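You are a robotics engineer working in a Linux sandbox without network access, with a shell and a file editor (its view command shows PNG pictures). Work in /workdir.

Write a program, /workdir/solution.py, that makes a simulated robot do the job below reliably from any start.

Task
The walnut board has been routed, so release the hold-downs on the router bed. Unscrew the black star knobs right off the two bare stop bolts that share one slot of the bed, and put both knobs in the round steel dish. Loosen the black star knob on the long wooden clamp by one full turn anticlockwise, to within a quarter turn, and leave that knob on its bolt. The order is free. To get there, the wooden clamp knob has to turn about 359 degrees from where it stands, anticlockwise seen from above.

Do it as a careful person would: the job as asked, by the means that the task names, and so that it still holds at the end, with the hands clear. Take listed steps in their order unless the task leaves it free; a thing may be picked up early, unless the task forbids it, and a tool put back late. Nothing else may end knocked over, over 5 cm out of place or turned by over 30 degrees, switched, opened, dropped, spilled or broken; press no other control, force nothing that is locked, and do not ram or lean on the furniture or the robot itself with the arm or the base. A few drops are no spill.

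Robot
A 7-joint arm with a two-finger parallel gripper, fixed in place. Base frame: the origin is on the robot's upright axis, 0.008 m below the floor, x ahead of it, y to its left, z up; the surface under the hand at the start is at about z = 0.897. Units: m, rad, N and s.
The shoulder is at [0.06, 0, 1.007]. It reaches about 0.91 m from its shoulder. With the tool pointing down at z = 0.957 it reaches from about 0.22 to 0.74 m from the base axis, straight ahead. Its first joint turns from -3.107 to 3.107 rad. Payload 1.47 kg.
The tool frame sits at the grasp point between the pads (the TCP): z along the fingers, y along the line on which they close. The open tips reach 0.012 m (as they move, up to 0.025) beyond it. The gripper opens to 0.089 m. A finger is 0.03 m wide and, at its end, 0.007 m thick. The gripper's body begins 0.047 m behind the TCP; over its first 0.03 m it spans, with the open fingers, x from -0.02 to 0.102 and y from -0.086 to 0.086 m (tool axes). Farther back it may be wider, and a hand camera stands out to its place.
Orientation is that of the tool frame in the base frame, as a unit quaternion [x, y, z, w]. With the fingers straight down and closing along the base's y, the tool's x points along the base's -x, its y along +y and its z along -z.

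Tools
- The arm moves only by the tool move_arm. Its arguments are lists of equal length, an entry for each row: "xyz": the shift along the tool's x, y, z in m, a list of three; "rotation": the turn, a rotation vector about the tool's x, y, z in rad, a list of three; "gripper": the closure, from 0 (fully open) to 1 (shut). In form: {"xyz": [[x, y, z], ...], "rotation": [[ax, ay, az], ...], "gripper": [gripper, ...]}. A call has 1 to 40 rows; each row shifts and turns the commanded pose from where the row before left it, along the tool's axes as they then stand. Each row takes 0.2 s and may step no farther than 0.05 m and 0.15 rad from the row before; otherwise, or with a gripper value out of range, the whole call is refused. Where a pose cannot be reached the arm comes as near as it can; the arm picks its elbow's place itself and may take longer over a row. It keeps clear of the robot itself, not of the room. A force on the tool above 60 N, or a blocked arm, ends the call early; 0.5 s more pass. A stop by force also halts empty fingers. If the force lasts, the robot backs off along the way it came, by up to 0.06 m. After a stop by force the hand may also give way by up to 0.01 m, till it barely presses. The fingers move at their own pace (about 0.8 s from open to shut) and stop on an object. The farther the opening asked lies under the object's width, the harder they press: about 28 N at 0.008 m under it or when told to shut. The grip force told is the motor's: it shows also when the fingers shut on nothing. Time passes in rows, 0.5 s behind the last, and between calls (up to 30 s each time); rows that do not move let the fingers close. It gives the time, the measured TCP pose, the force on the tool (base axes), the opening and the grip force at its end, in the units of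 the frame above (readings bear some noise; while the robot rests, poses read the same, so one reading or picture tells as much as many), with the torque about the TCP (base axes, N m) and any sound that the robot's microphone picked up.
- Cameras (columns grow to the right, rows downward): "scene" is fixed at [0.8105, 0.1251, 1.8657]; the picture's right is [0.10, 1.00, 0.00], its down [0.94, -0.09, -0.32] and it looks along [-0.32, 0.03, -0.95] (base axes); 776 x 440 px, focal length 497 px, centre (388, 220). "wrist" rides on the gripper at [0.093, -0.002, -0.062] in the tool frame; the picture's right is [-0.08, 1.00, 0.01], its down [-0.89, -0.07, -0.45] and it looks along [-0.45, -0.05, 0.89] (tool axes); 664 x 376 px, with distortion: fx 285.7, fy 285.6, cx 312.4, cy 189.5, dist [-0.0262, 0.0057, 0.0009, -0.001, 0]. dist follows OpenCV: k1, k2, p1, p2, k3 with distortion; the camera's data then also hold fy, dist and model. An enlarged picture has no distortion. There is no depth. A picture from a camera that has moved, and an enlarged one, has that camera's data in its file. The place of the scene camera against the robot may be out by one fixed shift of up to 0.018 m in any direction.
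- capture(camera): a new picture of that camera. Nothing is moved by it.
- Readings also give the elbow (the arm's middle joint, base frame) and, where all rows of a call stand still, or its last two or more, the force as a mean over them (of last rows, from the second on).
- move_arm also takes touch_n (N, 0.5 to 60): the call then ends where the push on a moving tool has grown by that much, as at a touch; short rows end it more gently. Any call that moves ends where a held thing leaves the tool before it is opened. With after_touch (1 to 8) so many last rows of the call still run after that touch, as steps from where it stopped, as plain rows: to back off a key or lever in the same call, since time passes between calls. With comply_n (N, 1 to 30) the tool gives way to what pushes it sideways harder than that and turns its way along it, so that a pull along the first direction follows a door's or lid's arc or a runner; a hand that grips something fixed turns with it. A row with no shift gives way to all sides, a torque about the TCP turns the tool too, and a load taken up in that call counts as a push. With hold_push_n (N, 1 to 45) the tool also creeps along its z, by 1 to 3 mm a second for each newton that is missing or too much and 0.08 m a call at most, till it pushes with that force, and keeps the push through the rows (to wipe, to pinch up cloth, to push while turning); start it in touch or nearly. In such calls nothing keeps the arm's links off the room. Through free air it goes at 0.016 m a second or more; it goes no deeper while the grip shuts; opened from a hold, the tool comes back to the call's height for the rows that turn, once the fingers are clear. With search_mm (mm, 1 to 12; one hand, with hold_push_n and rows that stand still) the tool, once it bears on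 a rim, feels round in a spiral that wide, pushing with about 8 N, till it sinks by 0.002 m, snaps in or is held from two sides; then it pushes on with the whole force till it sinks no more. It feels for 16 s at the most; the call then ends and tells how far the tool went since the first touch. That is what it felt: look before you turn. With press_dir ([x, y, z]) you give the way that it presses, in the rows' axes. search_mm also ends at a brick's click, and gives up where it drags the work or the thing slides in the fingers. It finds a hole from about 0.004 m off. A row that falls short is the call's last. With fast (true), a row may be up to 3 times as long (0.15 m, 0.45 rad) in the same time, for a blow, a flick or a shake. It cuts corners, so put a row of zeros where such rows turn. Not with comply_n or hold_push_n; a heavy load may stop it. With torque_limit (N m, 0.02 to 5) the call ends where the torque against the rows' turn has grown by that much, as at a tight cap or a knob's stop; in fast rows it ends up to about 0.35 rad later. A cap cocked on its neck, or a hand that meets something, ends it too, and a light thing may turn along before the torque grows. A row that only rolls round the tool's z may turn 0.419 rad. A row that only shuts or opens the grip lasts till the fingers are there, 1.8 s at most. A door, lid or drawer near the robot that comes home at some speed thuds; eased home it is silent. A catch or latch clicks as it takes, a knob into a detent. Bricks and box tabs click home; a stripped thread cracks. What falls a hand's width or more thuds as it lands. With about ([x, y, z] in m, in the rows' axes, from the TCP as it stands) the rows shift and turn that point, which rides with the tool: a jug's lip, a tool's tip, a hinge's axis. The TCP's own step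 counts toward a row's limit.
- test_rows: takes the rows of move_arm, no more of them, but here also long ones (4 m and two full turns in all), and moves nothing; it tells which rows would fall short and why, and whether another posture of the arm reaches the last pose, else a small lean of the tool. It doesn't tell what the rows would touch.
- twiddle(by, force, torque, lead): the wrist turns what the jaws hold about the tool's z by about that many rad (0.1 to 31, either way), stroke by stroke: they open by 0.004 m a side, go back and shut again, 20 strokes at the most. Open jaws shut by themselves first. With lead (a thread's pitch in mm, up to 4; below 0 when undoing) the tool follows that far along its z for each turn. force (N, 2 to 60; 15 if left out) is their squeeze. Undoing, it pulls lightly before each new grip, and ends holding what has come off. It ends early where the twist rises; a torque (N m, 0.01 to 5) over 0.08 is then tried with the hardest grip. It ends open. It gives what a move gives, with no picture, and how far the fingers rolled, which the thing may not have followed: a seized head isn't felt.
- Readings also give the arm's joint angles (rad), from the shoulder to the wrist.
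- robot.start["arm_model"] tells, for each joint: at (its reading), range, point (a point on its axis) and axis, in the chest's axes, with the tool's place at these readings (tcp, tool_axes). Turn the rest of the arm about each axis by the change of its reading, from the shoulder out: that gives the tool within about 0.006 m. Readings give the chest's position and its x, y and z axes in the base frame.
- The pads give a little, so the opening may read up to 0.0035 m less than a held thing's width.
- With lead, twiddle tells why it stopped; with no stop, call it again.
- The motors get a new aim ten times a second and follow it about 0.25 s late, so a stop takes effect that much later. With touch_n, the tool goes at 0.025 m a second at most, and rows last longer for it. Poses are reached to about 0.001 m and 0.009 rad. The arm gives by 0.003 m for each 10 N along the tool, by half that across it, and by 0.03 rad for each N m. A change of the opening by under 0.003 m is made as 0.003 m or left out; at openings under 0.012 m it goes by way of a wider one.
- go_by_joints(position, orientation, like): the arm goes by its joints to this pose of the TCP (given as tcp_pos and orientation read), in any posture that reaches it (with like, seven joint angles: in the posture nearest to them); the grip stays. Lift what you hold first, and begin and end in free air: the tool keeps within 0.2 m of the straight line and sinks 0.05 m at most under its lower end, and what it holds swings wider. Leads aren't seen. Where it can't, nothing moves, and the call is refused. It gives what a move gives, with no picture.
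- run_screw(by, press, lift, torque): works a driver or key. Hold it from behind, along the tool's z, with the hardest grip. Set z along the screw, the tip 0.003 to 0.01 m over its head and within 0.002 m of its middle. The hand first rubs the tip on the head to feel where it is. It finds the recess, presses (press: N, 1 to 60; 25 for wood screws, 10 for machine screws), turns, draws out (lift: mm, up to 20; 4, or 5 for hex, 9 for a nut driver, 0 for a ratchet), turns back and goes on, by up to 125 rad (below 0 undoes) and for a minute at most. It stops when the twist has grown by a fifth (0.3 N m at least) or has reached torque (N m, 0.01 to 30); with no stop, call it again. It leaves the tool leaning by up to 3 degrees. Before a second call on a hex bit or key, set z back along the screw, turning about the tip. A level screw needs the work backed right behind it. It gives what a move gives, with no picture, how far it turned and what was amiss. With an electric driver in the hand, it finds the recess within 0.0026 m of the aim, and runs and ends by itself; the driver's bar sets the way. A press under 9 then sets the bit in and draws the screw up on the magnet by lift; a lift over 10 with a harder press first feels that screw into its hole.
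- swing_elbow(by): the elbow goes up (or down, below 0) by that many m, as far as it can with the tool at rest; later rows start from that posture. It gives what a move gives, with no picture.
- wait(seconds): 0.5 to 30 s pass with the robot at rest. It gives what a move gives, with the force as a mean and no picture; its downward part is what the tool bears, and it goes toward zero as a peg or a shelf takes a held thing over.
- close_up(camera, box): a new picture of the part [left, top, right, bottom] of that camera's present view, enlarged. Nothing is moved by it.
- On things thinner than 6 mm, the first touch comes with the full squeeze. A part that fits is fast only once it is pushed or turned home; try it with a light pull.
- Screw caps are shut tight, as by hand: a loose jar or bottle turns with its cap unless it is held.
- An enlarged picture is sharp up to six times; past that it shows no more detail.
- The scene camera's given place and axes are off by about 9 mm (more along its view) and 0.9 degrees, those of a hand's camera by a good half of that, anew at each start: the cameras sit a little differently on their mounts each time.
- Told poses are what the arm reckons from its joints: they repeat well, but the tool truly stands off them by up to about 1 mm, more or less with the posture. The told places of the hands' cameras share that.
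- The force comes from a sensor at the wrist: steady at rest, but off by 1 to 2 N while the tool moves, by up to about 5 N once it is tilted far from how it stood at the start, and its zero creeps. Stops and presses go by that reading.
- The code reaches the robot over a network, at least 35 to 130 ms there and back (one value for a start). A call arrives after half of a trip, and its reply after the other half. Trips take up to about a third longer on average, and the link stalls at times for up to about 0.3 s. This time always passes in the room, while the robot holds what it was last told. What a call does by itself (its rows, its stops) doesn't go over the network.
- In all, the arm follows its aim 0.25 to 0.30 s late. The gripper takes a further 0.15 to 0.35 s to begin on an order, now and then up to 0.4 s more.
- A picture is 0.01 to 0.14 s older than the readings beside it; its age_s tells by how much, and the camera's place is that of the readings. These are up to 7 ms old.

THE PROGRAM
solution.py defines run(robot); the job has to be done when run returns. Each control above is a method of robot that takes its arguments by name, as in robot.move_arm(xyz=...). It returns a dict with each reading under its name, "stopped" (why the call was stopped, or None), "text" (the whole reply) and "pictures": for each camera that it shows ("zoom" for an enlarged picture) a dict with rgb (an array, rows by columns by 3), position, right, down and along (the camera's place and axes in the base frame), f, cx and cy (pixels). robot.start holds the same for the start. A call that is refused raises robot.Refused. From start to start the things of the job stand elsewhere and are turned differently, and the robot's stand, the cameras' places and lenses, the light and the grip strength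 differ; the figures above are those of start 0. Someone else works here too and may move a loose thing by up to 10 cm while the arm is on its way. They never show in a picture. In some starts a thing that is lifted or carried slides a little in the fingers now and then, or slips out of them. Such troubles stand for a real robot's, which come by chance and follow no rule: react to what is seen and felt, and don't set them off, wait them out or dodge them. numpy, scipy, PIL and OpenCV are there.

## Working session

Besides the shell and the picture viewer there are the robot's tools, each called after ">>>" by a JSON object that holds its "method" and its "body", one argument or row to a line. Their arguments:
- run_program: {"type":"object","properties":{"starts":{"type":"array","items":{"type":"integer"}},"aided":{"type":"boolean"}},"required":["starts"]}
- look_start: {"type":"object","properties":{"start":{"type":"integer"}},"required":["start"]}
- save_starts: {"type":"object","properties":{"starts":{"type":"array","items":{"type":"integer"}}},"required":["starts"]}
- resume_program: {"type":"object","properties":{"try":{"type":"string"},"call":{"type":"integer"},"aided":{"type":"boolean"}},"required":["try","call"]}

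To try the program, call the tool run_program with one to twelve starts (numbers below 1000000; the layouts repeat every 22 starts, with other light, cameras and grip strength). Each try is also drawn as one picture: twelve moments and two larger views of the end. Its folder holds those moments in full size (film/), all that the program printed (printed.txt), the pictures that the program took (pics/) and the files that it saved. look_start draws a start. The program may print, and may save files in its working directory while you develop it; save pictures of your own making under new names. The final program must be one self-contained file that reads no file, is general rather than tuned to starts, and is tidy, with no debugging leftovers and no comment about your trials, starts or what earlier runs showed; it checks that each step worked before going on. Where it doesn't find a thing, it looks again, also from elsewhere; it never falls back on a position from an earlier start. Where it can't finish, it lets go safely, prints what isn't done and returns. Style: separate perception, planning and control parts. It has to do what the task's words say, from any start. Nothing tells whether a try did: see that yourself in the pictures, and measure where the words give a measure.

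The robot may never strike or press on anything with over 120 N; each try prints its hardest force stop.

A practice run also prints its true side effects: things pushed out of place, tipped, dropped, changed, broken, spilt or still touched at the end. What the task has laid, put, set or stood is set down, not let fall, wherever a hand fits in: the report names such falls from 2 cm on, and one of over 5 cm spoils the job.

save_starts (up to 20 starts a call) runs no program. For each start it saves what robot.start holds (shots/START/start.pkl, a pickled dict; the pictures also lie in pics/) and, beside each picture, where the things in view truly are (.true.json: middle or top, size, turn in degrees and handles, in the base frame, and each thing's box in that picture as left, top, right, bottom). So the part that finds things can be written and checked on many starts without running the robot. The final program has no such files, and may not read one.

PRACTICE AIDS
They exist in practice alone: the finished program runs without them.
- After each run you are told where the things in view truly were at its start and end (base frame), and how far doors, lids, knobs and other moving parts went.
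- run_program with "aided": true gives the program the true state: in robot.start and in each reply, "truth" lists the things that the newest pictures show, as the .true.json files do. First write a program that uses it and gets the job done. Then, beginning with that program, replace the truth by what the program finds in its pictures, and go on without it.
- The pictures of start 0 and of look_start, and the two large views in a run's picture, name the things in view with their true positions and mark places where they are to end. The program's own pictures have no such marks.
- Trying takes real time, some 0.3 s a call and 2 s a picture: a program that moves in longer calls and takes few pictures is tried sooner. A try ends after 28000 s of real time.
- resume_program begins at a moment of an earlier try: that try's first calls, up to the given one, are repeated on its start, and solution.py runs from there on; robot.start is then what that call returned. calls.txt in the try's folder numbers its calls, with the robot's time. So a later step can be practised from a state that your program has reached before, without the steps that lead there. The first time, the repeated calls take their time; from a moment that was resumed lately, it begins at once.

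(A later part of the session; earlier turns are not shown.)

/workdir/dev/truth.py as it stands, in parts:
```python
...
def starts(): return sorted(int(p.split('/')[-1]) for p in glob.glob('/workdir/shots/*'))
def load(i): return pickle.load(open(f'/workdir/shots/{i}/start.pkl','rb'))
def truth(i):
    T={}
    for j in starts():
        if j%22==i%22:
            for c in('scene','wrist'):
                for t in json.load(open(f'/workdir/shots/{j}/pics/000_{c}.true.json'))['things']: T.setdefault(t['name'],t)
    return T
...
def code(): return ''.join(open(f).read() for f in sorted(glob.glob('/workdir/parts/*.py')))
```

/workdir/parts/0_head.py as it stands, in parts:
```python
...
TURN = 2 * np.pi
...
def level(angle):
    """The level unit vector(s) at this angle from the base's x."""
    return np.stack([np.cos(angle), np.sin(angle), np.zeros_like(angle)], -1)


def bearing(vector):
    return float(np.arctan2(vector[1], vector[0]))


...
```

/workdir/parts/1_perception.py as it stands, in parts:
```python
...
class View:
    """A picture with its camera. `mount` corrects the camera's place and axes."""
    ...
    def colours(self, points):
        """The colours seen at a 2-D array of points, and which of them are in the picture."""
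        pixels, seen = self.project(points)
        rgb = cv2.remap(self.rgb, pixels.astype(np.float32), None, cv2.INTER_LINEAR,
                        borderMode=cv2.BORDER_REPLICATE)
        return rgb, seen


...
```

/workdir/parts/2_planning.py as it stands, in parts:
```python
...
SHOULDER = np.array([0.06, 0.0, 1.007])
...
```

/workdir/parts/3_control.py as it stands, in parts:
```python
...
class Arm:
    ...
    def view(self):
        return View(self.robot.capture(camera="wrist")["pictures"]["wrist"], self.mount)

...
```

```bash
cd /workdir; grep -v ' follow True' runs/019_start56/log.txt | grep -v -e comes_off.False -e ' stroke ' -e release_and | awk '$1>300' | cut -c1-290; echo ======; awk '$1>575' runs/019_start78/log.txt | cut -c1-230; grep lift_elbow runs/019_start78/log.txt | cut -d' ' -f1,4- | tr '\n' ' '
```

```text
320 lift_elbow None [-0.442, -0.274, 0.546]
339 lift_elbow None [-0.478, -0.283, 0.579]
354 comes_off True 
354 turn_knob [0.4343 0.0459 0.8658 R25.7 ph1606] 
357 take hold 
358 lift_elbow None [-0.541, -0.297, 0.642]
360 follow False p[0.3795, -0.0199, 0.9188] e[0.0, 0.0, 0.0] h108 l-0 F[-0.2, -0.8, -0.1] T0.0 w0.036/0.0365 ff0.1 j[-0.656, -0.548, 0.562, 2.618, 0.333, 1.021, -2.222]  stopped in row 7: the held thing left the tool; the commanded pose is now the measured one 
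360 set_down TROUBLE a move failed (stopped in row 7: the held thing left the tool; the commanded pose is now the measured one)
364 let_go None 
366 lift_elbow None [-0.361, -0.555, 0.25]
368 spot_dishes 0.65[0.2974 -0.1271 0.8710 R70.1 ph0] 
368 lift_elbow None [-0.482, -0.726, -0.005]
371 spot_dishes 0.61[0.2982 -0.1263 0.8710 R70.7 ph0] 
371 find_dish None 
371 lift_elbow None [-0.36, -0.986, -0.389]
372 spot_loose_knobs  
372 lift_elbow None [-0.358, -0.99, -0.384]
376 spot_loose_knobs  
379 lift_elbow None [-0.403, -0.543, -0.323]
383 spot_loose_knobs  
383 inspect_dish None [0.2979 -0.1263 0.8724 R69.9 ph0] stowed 
383 lift_elbow None [-0.344, -1.234, -0.157]
388 spot_loose_knobs 0.56[0.3726 -0.0687 0.8446 R24.4 ph-0 tip180] 0.55[0.3726 -0.0689 0.8446 R24.5 ph36] 
388 find_stray [0.3719 -0.0726 0.8316 R25.6 ph-0 tip180] 
388 plan_sector S(-18,132,0) 
392 lift_elbow None [0.017, -0.656, -0.311]
412 reconcile 0.58[0.3720 -0.0741 0.8332 R25.6 ph36] 0.70[0.3721 -0.0736 0.8332 R25.5 ph36] 0.62[0.3726 -0.0741 0.8332 R25.7 ph36] 
412 measure [0.3722 -0.0739 0.8334 R25.5 ph36] 
412 lift_elbow None [-0.295, -0.618, 0.093]
422 follow False p[0.3736, -0.0716, 0.8749] e[0.0, 0.0, 0.0] h126 l0 F[-0.7, -0.2, 0.3] T0.0 w0.0668/0.0663 ff1.3 j[0.243, -0.415, -0.478, 2.69, -0.244, 0.84, -2.236]  stopped in row 2: the held thing left the tool; the commanded pose is now the measured one 
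422 take TROUBLE a move failed (stopped in row 2: the held thing left the tool; the commanded pose is now the measured one)
426 let_go None 
427 lift_elbow None [0.007, -0.511, -0.209]
430 spot_dishes  
430 lift_elbow None [-0.309, -0.74, -0.15]
432 spot_dishes 0.48[0.3135 -0.0603 0.8724 R69.5 ph0] 
433 lift_elbow None [-0.384, -0.511, -0.295]
436 spot_dishes 0.67[0.3143 -0.0603 0.8724 R69.9 ph0] 
436 find_dish None 
436 lift_elbow None [-0.346, -1.009, -0.199]
438 spot_loose_knobs  
438 lift_elbow None [-0.342, -1.127, -0.148]
442 spot_loose_knobs  
444 lift_elbow None [-0.264, -0.7, -0.271]
448 spot_loose_knobs  
448 inspect_dish None [0.3139 -0.0603 0.8721 R69.7 ph0] stowed 
448 lift_elbow None [-0.349, -1.269, 0.176]
453 spot_loose_knobs 0.69[0.4155 -0.0628 0.8446 R24.7 ph10] 0.69[0.4155 -0.0628 0.8446 R24.7 ph45 tip180] 0.51[0.4158 -0.0628 0.8446 R25.6 ph223 tip27] 0.49[0.3779 -0.0640 0.8446 R22.9 ph177 tip90] 
453 find_stray [0.4168 -0.0636 0.8351 R25.6 ph10] 
453 plan_sector S(-15,135,0) 
458 lift_elbow None [-0.318, -0.525, -0.182]
478 reconcile 0.63[0.4177 -0.0657 0.8351 R25.5 ph45 tip180] 0.78[0.4163 -0.0649 0.8351 R25.4 ph45 tip180] 0.58[0.4166 -0.0647 0.8351 R25.4 ph46 tip180] 0.61[0.4172 -0.0644 0.8351 R25.2 ph45 tip180] 0.70[0.4174 -0.0655 0.8351 R25.2 ph46 tip180] 
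478 measure [0.4170 -0.0654 0.8339 R25.6 ph45 tip180] 
478 lift_elbow None [-0.428, -0.456, 0.319]
490 take hold 
490 lift_elbow None [-0.539, -0.257, 0.358]
493 spot_dishes 0.55[0.3191 -0.0835 0.8721 R69.0 ph0] 
493 dish_is_in_place False 
493 lift_elbow None [-0.284, -0.665, 0.138]
495 spot_dishes 0.53[0.3187 -0.0843 0.8721 R69.5 ph0] 
495 lift_elbow None [-0.258, -0.763, 0.019]
498 spot_dishes 0.60[0.3187 -0.0843 0.8721 R70.0 ph0] 
498 find_dish None 
498 inspect_dish None [0.3187 -0.0844 0.8721 R69.8 ph0] stowed 
498 lift_elbow None [-0.349, -1.014, -0.236]
500 spot_dishes 0.60[0.3187 -0.0836 0.8721 R68.9 ph0] 
500 dish_is_in_place True 
505 follow False p[0.3338, -0.0608, 0.8674] e[0.0, 0.0, 0.0] h57 l0 F[-0.8, -0.4, 0.5] T0.0 w0.0496/0.0364 ff27.8 j[-0.129, -0.527, -0.098, 2.833, -0.061, 0.834, -1.164] {'step': 0.003, 'touch_n': 3} stopped in row 20: the force on the tool changed by as much as was asked; the commanded po
508 set_down None 
508 lift_elbow None [-0.124, -0.632, -0.087]
510 spot_dishes 0.66[0.3187 -0.0844 0.8721 R69.6 ph0] 
510 lift_elbow None [-0.084, -0.731, -0.188]
512 spot_dishes 0.66[0.3187 -0.0844 0.8721 R69.7 ph0] 
512 find_dish None 
512 lift_elbow None [-0.349, -1.012, -0.232]
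514 spot_loose_knobs 0.76[0.3361 -0.0609 0.8583 R24.9 ph38 tip180] 0.76[0.3361 -0.0609 0.8583 R24.9 ph3] 0.63[0.3366 -0.0604 0.8583 R25.6 ph219 tip27] 
514 inspect_dish None [0.3187 -0.0844 0.8720 R69.7 ph0] stowed [0.3361 -0.0609 0.8583 R24.9 ph38 tip180]
514 plan_sector S(1,151,0) 
514 lift_elbow None [-0.353, -1.014, -0.229]
532 reconcile 0.77[0.5681 0.0546 0.8595 R25.6 ph67] 0.76[0.5683 0.0546 0.8595 R25.6 ph67] 0.78[0.5683 0.0549 0.8595 R25.8 ph67] 0.77[0.5681 0.0549 0.8595 R26.0 ph67] 0.80[0.5678 0.0546 0.8595 R25.6 ph67] 
532 measure [0.5681 0.0548 0.8597 R25.6 ph67] 
532 plan_sector S(1,151,0) 
549 lift_elbow None [-0.55, 0.272, 0.71]
568 lift_elbow None [-0.124, 0.211, 0.25]
586 lift_elbow None [-0.192, 0.215, 0.319]
604 lift_elbow None [-0.243, 0.22, 0.374]
623 lift_elbow None [-0.283, 0.223, 0.419]
642 lift_elbow None [-0.318, 0.225, 0.454]
661 lift_elbow None [-0.344, 0.229, 0.482]
681 lift_elbow None [-0.433, 0.237, 0.579]
700 lift_elbow None [-0.497, 0.246, 0.649]
719 lift_elbow None [-0.552, 0.264, 0.712]
734 comes_off True 
734 turn_knob [0.5681 0.0548 0.8658 R25.6 ph1645] 
737 take hold 
738 lift_elbow None [-0.173, 0.204, 0.298]
742 spot_dishes 0.39[0.3179 -0.0852 0.8720 R69.2 ph0] 
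742 dish_is_in_place True 
747 follow False p[0.3049, -0.1088, 0.8657] e[0.0, 0.0, 0.0] h57 l0 F[-0.8, 0.3, 0.9] T-0.01 w0.0492/0.0364 ff27.6 j[-0.466, -0.578, 0.052, 2.871, 0.04, 0.85, -1.44] {'step': 0.003, 'touch_n': 3} stopped in row 21: the force on the tool changed by as much as was asked; the commanded pose n
750 set_down None 
750 lift_elbow None [-0.459, -0.686, 0.04]
752 spot_dishes 0.66[0.3179 -0.0844 0.8720 R69.5 ph0] 
752 lift_elbow None [-0.361, -0.716, 0.04]
755 spot_dishes 0.65[0.3191 -0.0844 0.8720 R70.0 ph0] 
755 find_dish None 
755 lift_elbow None [-0.332, -1.021, -0.246]
756 spot_loose_knobs 0.74[0.3361 -0.0610 0.8582 R24.9 ph39 tip180] 0.74[0.3361 -0.0610 0.8582 R24.9 ph3] 0.63[0.3044 -0.1077 0.8582 R25.8 ph38] 0.62[0.3044 -0.1077 0.8582 R25.9 ph2 tip180] 0.61[0.3366 -0.0605 0.8582 R25.6 ph219 tip27] 
756 inspect_dish None [0.3185 -0.0845 0.8717 R69.9 ph0] stowed [0.3361 -0.0610 0.8582 R24.9 ph39 tip180] [0.3044 -0.1077 0.8582 R25.8 ph38]
======
577 follow True p[0.5684, 0.0555, 0.8756] e[-0.1, -0.2, -0.4] h151 l0 F[-0.4, 0.3, 0.1] T0.01 w0.0496/0.0367 ff28.2 j[-0.503, 0.297, 0.653, 2.012, -0.227, 0.901, -2.36] {'torque_limit': 1.5}  
577 stroke [0.5679 0.0545 0.8650 R25.8 ph1645] 
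578 follow True p[0.5684, 0.0555, 0.8801] e[-0.1, -0.2, 0.1] h151 l0 F[-0.4, 0.2, -0.3] T0.0 w0.0496/0.0367 ff27.8 j[-0.504, 0.288, 0.654, 2.009, -0.22, 0.909, -2.363] {'step': 0.002}  
579 follow True p[0.5685, 0.0555, 0.8758] e[-0.0, -0.2, -0.2] h151 l0 F[-0.3, 0.1, 0.0] T0.01 w0.0496/0.0367 ff28.4 j[-0.503, 0.297, 0.651, 2.012, -0.227, 0.901, -2.358]   
579 comes_off True 
579 turn_knob [0.5679 0.0545 0.8650 R25.8 ph1645] 
581 follow True p[0.5685, 0.056, 0.9063] e[-0.0, 0.3, 0.3] h151 l0 F[-0.2, 0.0, -0.3] T0.01 w0.0496/0.0367 ff27.7 j[-0.515, 0.246, 0.667, 1.977, -0.182, 0.974, -2.388] {'step': 0.005, 'touch_n': 10}  
581 take hold 
582 lift_elbow None [-0.515, 0.246, 0.667]
586 follow True p[0.2826, -0.1535, 0.916] e[0.2, -0.5, -0.6] h57 l0 F[-0.5, 0.1, -0.2] T0.01 w0.0493/0.0367 ff28.5 j[-0.897, -0.693, 0.284, 2.765, 0.201, 1.059, -1.765]   
586 spot_dishes 0.44[0.2973 -0.1280 0.8686 R71.7 ph0] 
586 dish_is_in_place True 
591 follow False p[0.2823, -0.1531, 0.8659] e[0.0, 0.0, 0.0] h57 l-0 F[-0.4, -0.1, 1.2] T0.03 w0.0493/0.0367 ff27.9 j[-0.876, -0.593, 0.298, 2.864, 0.218, 0.857, -1.761] {'step': 0.003, 'touch_n': 3} stopped in row 19: the force o
592 follow True p[0.2822, -0.1529, 0.8658] e[-0.1, 0.2, -0.1] h57 l-0 F[-0.6, 0.3, 0.1] T0.02 w0.0581/0.0573 ff0.0 j[-0.876, -0.593, 0.298, 2.866, 0.218, 0.857, -1.761]   
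593 follow True p[0.2825, -0.1536, 0.9169] e[0.1, -0.6, 0.3] h57 l0 F[-0.5, 0.0, 0.0] T0.01 w0.0581/0.0573 ff0.1 j[-0.869, -0.688, 0.253, 2.763, 0.185, 1.058, -1.756]   
593 set_down None 
593 lift_elbow None [-0.869, -0.688, 0.253]
595 follow True p[0.2977, -0.1275, 0.9688] e[0.4, -0.3, 0.2] h74 l0 F[-0.4, 0.0, -0.1] T0.01 w0.0887/0.0890 ff0.0 j[-0.81, -0.75, 0.26, 2.642, 0.192, 1.239, -1.976]   
595 spot_dishes 0.74[0.2973 -0.1284 0.8686 R71.6 ph0] 
595 lift_elbow None [-0.81, -0.75, 0.26]
597 follow False p[0.2859, -0.1346, 0.9768] e[0.0, 0.0, 0.0] h55 l8 F[-0.3, 0.0, -0.1] T0.01 w0.0887/0.0890 ff0.1 j[-0.885, -0.766, 0.188, 2.637, 0.274, 1.295, -1.785]   
597 find_dish TROUBLE a move failed (it fell short)
597 inspect_dish TROUBLE a move failed (it fell short)
598 follow True p[0.2862, -0.1344, 0.9772] e[0.3, 0.2, 0.4] h55 l8 F[-0.4, -0.1, 0.1] T0.01 w0.0887/0.0890 ff0.1 j[-0.883, -0.766, 0.188, 2.635, 0.272, 1.295, -1.785]   
599 follow False p[0.286, -0.1343, 0.9794] e[0.0, 0.0, 0.0] h55 l8 F[-0.4, 0.0, 0.0] T0.0 w0.0887/0.0890 ff0.1 j[-0.883, -0.768, 0.187, 2.63, 0.272, 1.302, -1.785]   
600 follow True p[0.2859, -0.1343, 0.9793] e[-0.1, 0.0, -0.1] h55 l8 F[-0.3, 0.0, -0.1] T0.01 w0.0887/0.0890 ff0.1 j[-0.93, -0.782, 0.22, 2.635, 0.302, 1.306, -1.817]   
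600 let_go None 
16 [0.482, -0.726, 0.005] 33 [0.19, -0.464, -0.084] 64 [0.536, 0.55, 0.089] 75 [0.543, 0.548, 0.079] 86 [0.586, 0.552, 0.019] 97 [0.501, 0.564, 0.138] 108 [0.543, 0.553, 0.077] 120 [0.555, 0.557, 0.061] 120 [0.555, 0.557, 0.061] 125 [-0.017, -0.799, -0.384] 129 [-0.298, -1.014, -0.431] 162 [0.037, -0.227, 0.08] 179 [-0.065, -0.23, 0.182] 197 [-0.098, -0.234, 0.213] 215 [-0.159, -0.236, 0.272] 233 [-0.204, -0.243, 0.312] 252 [-0.227, -0.243, 0.337] 269 [-0.283, -0.253, 0.393] 288 [-0.347, -0.26, 0.452] 307 [-0.384, -0.267, 0.489] 325 [-0.438, -0.274, 0.539] 343 [-0.469, -0.276, 0.567] 355 [-0.775, -0.712, 0.368] 357 [-0.452, -0.724, -0.037] 360 [-0.365, -0.99, -0.384] 361 [-0.367, -0.983, -0.391] 397 [-0.431, 0.243, 0.574] 416 [-0.49, 0.251, 0.641] 435 [-0.546, 0.264, 0.702] 454 [-0.152, 0.211, 0.276] 471 [-0.211, 0.218, 0.342] 489 [-0.262, 0.218, 0.393] 507 [-0.297, 0.223, 0.433] 526 [-0.328, 0.222, 0.464] 544 [-0.398, 0.236, 0.541] 565 [-0.459, 0.241, 0.607] 582 [-0.515, 0.246, 0.667] 593 [-0.869, -0.688, 0.253] 595 [-0.81, -0.75, 0.26] 
```

View /workdir/runs/019_start56/film.png

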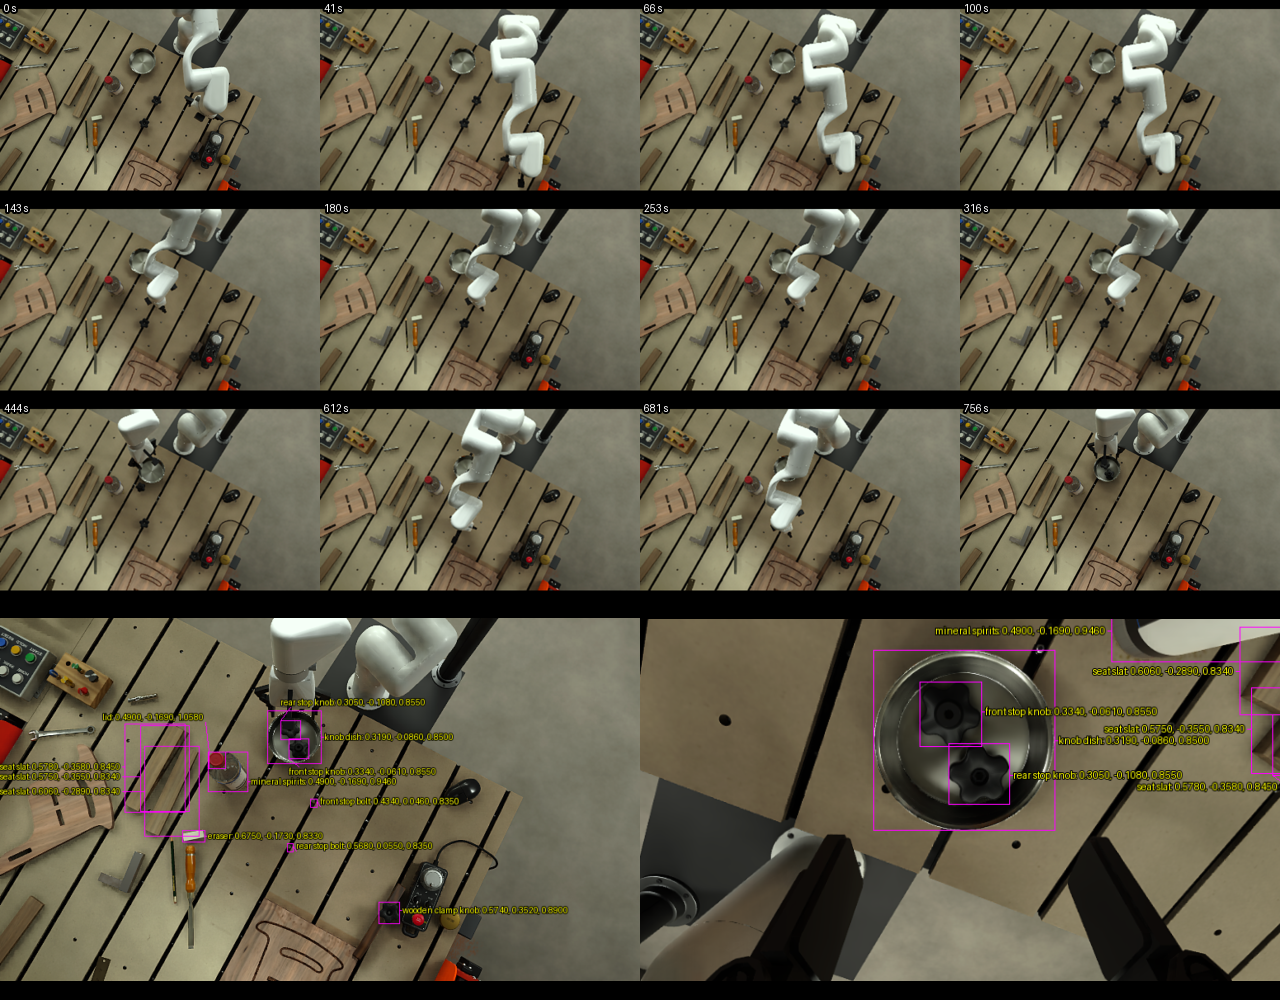

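```bash
cd /workdir; awk '$1>=354 && $1<=366 || $1>=388 && $1<=427 || $1>=478 && $1<=493' runs/019_start56/log.txt | sed -E 's/ j\[[^]]*\]//' | cut -c1-190; ls runs/019_start56/pics | grep png | tr '\n' ' '
```

```text
354 follow True p[0.4341, 0.0447, 0.8771] e[0.5, -0.0, 0.3] h148 l0 F[-0.2, -1.1, 0.9] T0.0 w0.0496/0.0365 ff28.5   
354 comes_off True 
354 turn_knob [0.4343 0.0459 0.8658 R25.7 ph1606] 
357 follow True p[0.4333, 0.0447, 0.9067] e[-0.3, -0.0, -0.1] h148 l0 F[-0.6, -0.5, -0.3] T-0.01 w0.0496/0.0365 ff27.7 {'step': 0.005, 'touch_n': 10}  
357 take hold 
358 lift_elbow None [-0.541, -0.297, 0.642]
360 follow False p[0.3795, -0.0199, 0.9188] e[0.0, 0.0, 0.0] h108 l-0 F[-0.2, -0.8, -0.1] T0.0 w0.036/0.0365 ff0.1  stopped in row 7: the held thing left the tool; the commanded pose is now 
360 set_down TROUBLE a move failed (stopped in row 7: the held thing left the tool; the commanded pose is now the measured one)
360 follow True p[0.3796, -0.0199, 0.9191] e[0.1, 0.0, 0.3] h108 l-0 F[-0.4, -0.7, -0.2] T0.0 w0.0439/0.0440 ff0.1   
362 follow True p[0.3793, -0.0201, 0.9992] e[-0.2, -0.2, 0.4] h108 l-0 F[-0.4, -0.3, 0.2] T-0.01 w0.0439/0.0440 ff0.1   
364 follow True p[0.3796, -0.02, 0.9985] e[0.1, -0.1, -0.3] h108 l-0 F[-0.4, -0.8, 0.1] T0.0 w0.0883/0.0890 ff0.2   
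364 let_go None 
366 lift_elbow None [-0.361, -0.555, 0.25]
388 follow True p[0.3665, -0.0485, 1.0275] e[-0.4, 0.1, -0.2] h66 l18 F[0.0, -1.1, 0.2] T0.0 w0.0883/0.0890 ff0.0   
388 spot_loose_knobs 0.56[0.3726 -0.0687 0.8446 R24.4 ph-0 tip180] 0.55[0.3726 -0.0689 0.8446 R24.5 ph36] 
388 find_stray [0.3719 -0.0726 0.8316 R25.6 ph-0 tip180] 
388 plan_sector S(-18,132,0) 
392 lift_elbow None [0.017, -0.656, -0.311]
396 follow True p[0.3718, -0.0732, 0.9376] e[-0.0, 0.0, -0.0] h-8 l0 F[-0.4, -0.9, 0.5] T0.0 w0.0883/0.0890 ff0.2   
397 follow True p[0.3718, -0.0733, 0.9378] e[-0.0, -0.1, 0.2] h-8 l0 F[-0.5, -1.0, 0.2] T0.0 w0.0883/0.0890 ff0.2   
402 follow True p[0.3721, -0.0731, 0.9373] e[0.3, 0.3, -0.3] h132 l0 F[-0.7, -0.9, 0.2] T0.0 w0.0883/0.0890 ff0.0   
404 follow True p[0.372, -0.073, 0.8742] e[-0.8, 0.2, -0.0] h132 l0 F[-0.3, -0.8, -0.1] T0.0 w0.0883/0.0890 ff0.0   
408 follow True p[0.372, -0.0735, 0.8746] e[-0.0, 0.3, 0.1] h62 l0 F[-0.9, -1.8, 0.2] T0.04 w0.0883/0.0890 ff0.1   
412 follow True p[0.3709, -0.0739, 0.8695] e[-0.3, 0.1, 0.6] h-8 l22 F[-0.8, -0.8, 0.3] T0.08 w0.0888/0.0890 ff0.6   
412 reconcile 0.58[0.3720 -0.0741 0.8332 R25.6 ph36] 0.70[0.3721 -0.0736 0.8332 R25.5 ph36] 0.62[0.3726 -0.0741 0.8332 R25.7 ph36] 
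412 measure [0.3722 -0.0739 0.8334 R25.5 ph36] 
412 lift_elbow None [-0.295, -0.618, 0.093]
420 follow True p[0.3767, -0.0741, 0.8824] e[3.4, -1.0, 8.0] h126 l0 F[-3.3, -0.6, 17.9] T0.05 w0.0895/0.0890 ff2.5   
422 follow False p[0.3736, -0.0716, 0.8749] e[0.0, 0.0, 0.0] h126 l0 F[-0.7, -0.2, 0.3] T0.0 w0.0668/0.0663 ff1.3  stopped in row 2: the held thing left the tool; the commanded pose is now t
422 take TROUBLE a move failed (stopped in row 2: the held thing left the tool; the commanded pose is now the measured one)
422 follow True p[0.3737, -0.072, 0.8747] e[0.1, -0.4, -0.2] h126 l0 F[-0.5, -0.8, 0.1] T0.0 w0.0744/0.0748 ff0.0   
424 follow True p[0.3734, -0.072, 0.9555] e[-0.2, -0.4, 0.6] h126 l0 F[-0.7, -0.5, 0.1] T-0.01 w0.0748/0.0748 ff0.0   
426 follow True p[0.3736, -0.0718, 0.9546] e[0.0, -0.2, -0.3] h126 l0 F[-0.4, -0.8, -0.1] T0.0 w0.0883/0.0890 ff0.1   
426 let_go None 
427 lift_elbow None [0.007, -0.511, -0.209]
478 follow True p[0.412, -0.0642, 0.8734] e[-0.9, 0.4, -0.7] h-5 l22 F[-0.2, -0.9, -0.4] T0.05 w0.0888/0.0890 ff0.1   
478 reconcile 0.63[0.4177 -0.0657 0.8351 R25.5 ph45 tip180] 0.78[0.4163 -0.0649 0.8351 R25.4 ph45 tip180] 0.58[0.4166 -0.0647 0.8351 R25.4 ph46 tip180] 0.61[0.4172 -0.0644 0.8351 R25.2 ph45 
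478 measure [0.4170 -0.0654 0.8339 R25.6 ph45 tip180] 
478 lift_elbow None [-0.428, -0.456, 0.319]
483 follow True p[0.417, -0.0638, 0.8823] e[-0.2, 0.3, -1.2] h-9 l0 F[-0.9, -0.6, 0.1] T0.0 w0.0883/0.0890 ff0.0   
484 follow True p[0.417, -0.0638, 0.8823] e[-0.2, 0.3, -1.2] h-9 l0 F[-0.9, -0.4, 0.2] T0.0 w0.0668/0.0664 ff0.1   
487 follow True p[0.4173, -0.0641, 0.8531] e[0.1, -0.0, -0.4] h-9 l0 F[-0.6, -0.5, 0.1] T0.0 w0.0665/0.0664 ff0.1 {'step': 0.005, 'touch_n': 8}  
488 follow True p[0.4173, -0.0641, 0.8532] e[0.1, -0.0, -0.3] h-9 l0 F[-0.6, -0.4, 0.3] T0.0 w0.0496/0.0364 ff27.9   
490 follow True p[0.4166, -0.0639, 0.8836] e[-0.6, 0.2, 0.1] h-9 l0 F[-0.6, -0.6, -0.2] T-0.01 w0.0496/0.0364 ff27.8 {'step': 0.005, 'touch_n': 10}  
490 take hold 
490 lift_elbow None [-0.539, -0.257, 0.358]
493 follow True p[0.3305, -0.0373, 0.9179] e[-0.3, 0.2, -0.2] h52 l0 F[-0.8, -0.8, 0.0] T-0.01 w0.0496/0.0364 ff27.7   
493 spot_dishes 0.55[0.3191 -0.0835 0.8721 R69.0 ph0] 
493 dish_is_in_place False 
493 lift_elbow None [-0.284, -0.665, 0.138]
000_scene.png 000_wrist.png 004_wrist.png 006_wrist.png 008_wrist.png 011_wrist.png 013_wrist.png 015_wrist.png 019_zoom.png 022_zoom.png 024_zoom.png 026_zoom.png 029_zoom.png 033_zoom.png 036_zoom.png 038_zoom.png 040_zoom.png 043_zoom.png 052_zoom.png 061_zoom.png 070_zoom.png 079_zoom.png 088_zoom.png 096_zoom.png 099_wrist.png 101_wrist.png 105_zoom.png 107_zoom.png 110_zoom.png 112_zoom.png 114_zoom.png 125_zoom.png 136_zoom.png 147_zoom.png 157_zoom.png 168_zoom.png 178_zoom.png 189_zoom.png 201_zoom.png 212_zoom.png 223_zoom.png 241_wrist.png 244_wrist.png 246_zoom.png 248_zoom.png 251_zoom.png 253_wrist.png 258_zoom.png 260_zoom.png 262_zoom.png 264_zoom.png 266_zoom.png 275_wrist.png 277_wrist.png 280_wrist.png 282_zoom.png 284_zoom.png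 288_zoom.png 290_wrist.png 294_zoom.png 297_zoom.png 299_zoom.png 301_zoom.png 303_zoom.png 311_wrist.png 313_wrist.png 315_wrist.png 317_wrist.png 322_wrist.png 324_wrist.png 326_zoom.png 330_zoom.png 332_zoom.png 334_zoom.png 336_zoom.png 338_zoom.png 348_zoom.png 358_zoom.png 369_zoom.png 378_zoom.png 388_zoom.png 398_zoom.png 409_zoom.png 419_zoom.png 430_zoom.png 441_zoom.png 452_wrist.png 457_wrist.png 459_wrist.png 462_zoom.png 
```

```bash
cd /workdir/dev; cat truth.py; python3 - <<'EOF'
from truth import *
T=truth(0)
for k in ('front stop knob','knob dish','wooden clamp arm','front stop bolt'): print(k,T.get(k))
import collections
print(collections.Counter(k for i in starts() for k in truth(i)))
EOF
```

```text
import pickle,json,numpy as np,glob
def starts(): return sorted(int(p.split('/')[-1]) for p in glob.glob('/workdir/shots/*'))
def load(i): return pickle.load(open(f'/workdir/shots/{i}/start.pkl','rb'))
def truth(i):
    T={}
    for j in starts():
        if j%22==i%22:
            for c in('scene','wrist'):
                for t in json.load(open(f'/workdir/shots/{j}/pics/000_{c}.true.json'))['things']: T.setdefault(t['name'],t)
    return T
import cv2
def shots(run):
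    S=pickle.load(open(glob.glob(f'/workdir/runs/{run}/**/shots.pkl',recursive=True)[0],'rb'))
    for s in S: s['pic']['rgb']=cv2.imdecode(s['pic']['rgb'],1)
    return S
def pic(path):
    p=json.load(open(path.replace('.png','.json')));p['rgb']=cv2.imread(path)[...,::-1];return p
def code(): return ''.join(open(f).read() for f in sorted(glob.glob('/workdir/parts/*.py')))
front stop knob {'name': 'front stop knob', 'centre': [0.607, 0.064, 0.925], 'size': [0.053, 0.054, 0.026], 'yaw': -50.0, 'tilt': 0, 'foot_top_z': [0.912, 0.938], 'handles': [[0.608, 0.063, 0.932]], 'box': [375, 250, 398, 274]}
knob dish {'name': 'knob dish', 'centre': [0.649, -0.166, 0.919], 'size': [0.157, 0.153, 0.043], 'yaw': 180.0, 'tilt': 0, 'foot_top_z': [0.897, 0.94], 'box': [174, 280, 260, 365]}
wooden clamp arm {'name': 'wooden clamp arm', 'centre': [0.557, 0.428, 0.915], 'handles': [[0.595, 0.453, 0.92]], 'moves': 'turns', 'axis': [0.0, 0.0, 1.0], 'pivot': [0.535, 0.413, 0.897], 'now': 0.0, 'shut_open': [0.0, 80.0], 'box': [479, 205, 569, 297]}
front stop bolt {'name': 'front stop bolt', 'centre': [0.608, 0.063, 0.905], 'handles': [[0.608, 0.063, 0.916]], 'moves': 'slides', 'axis': [0.77, 0.64, 0.0], 'now': -0.4656, 'shut_open': [-0.474, 0.99]}
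Counter({'front stop bolt': 60, 'knob dish': 60, 'wooden clamp knob': 60, 'jog wheel': 60, 'step selector dial': 60, 'computer mouse': 58, 'primary mouse button': 58, 'rear stop bolt': 58, 'front stop knob': 58, 'axis selector dial': 57, 'jog pendant': 57, 'secondary mouse button': 55, 'emergency stop button': 54, 'scroll wheel': 53, 'brass setting block': 52, 'rear stop knob': 47, 'wooden clamp arm': 46, 'brush cup': 20, 'lid': 19, 'mineral spirits': 19, 'pendant cord': 14, 'glue bottle': 14, 'seat slat': 6, 'wooden clamp washer': 6, 'wooden clamp bolt': 5, 'spiral bit': 3, 'eraser': 3})
```

```bash
cd /workdir/dev; cat > t7.py <<'EOF'
from truth import *
exec(code())
tiles=[]
for L in range(22):
    T=truth(L)
    if 'rear stop bolt' not in T: f=np.array(T['front stop bolt']['centre']);u=np.array(T['front stop bolt']['axis']);r=f+0.135*u
    else: f,r=(np.array(T[k+' stop bolt']['centre']) for k in('front','rear'))
    a=bearing(r-f);u,v=level(a),level(a+TURN/4)
    bed=T['knob dish']['foot_top_z'][0]
    U,V=np.meshgrid(np.arange(0.30,-0.34,-0.002),np.arange(0.45,-0.35,-0.002),indexing='ij')
    P=np.append(f[:2],bed)+U[...,None]*u+V[...,None]*v
    ims=[]
    for i in starts():
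        if i%22==L:
            rgb,seen=View(load(i)['pictures']['scene']).colours(P);ims.append(rgb*seen[...,None])
    im=min(ims,key=lambda x:((x.min(-1)>150)|(x.max(-1)==0)).sum()).clip(0,255).astype(np.uint8)[...,::-1].copy()
    s=SHOULDER-f;cv2.line(im,(225,150),(int(225-s@v/0.002),int(150-s@u/0.002)),(0,255,0),1)
    cv2.putText(im,str(L),(5,20),0,0.7,(0,255,255),2)
    tiles.append(im)
tiles=tiles[:20]
cv2.imwrite('/tmp/lay.png',np.vstack([np.hstack(tiles[i:i+5]) for i in range(0,20,5)]))
EOF
python3 t7.py
```

```text
(no output)
```

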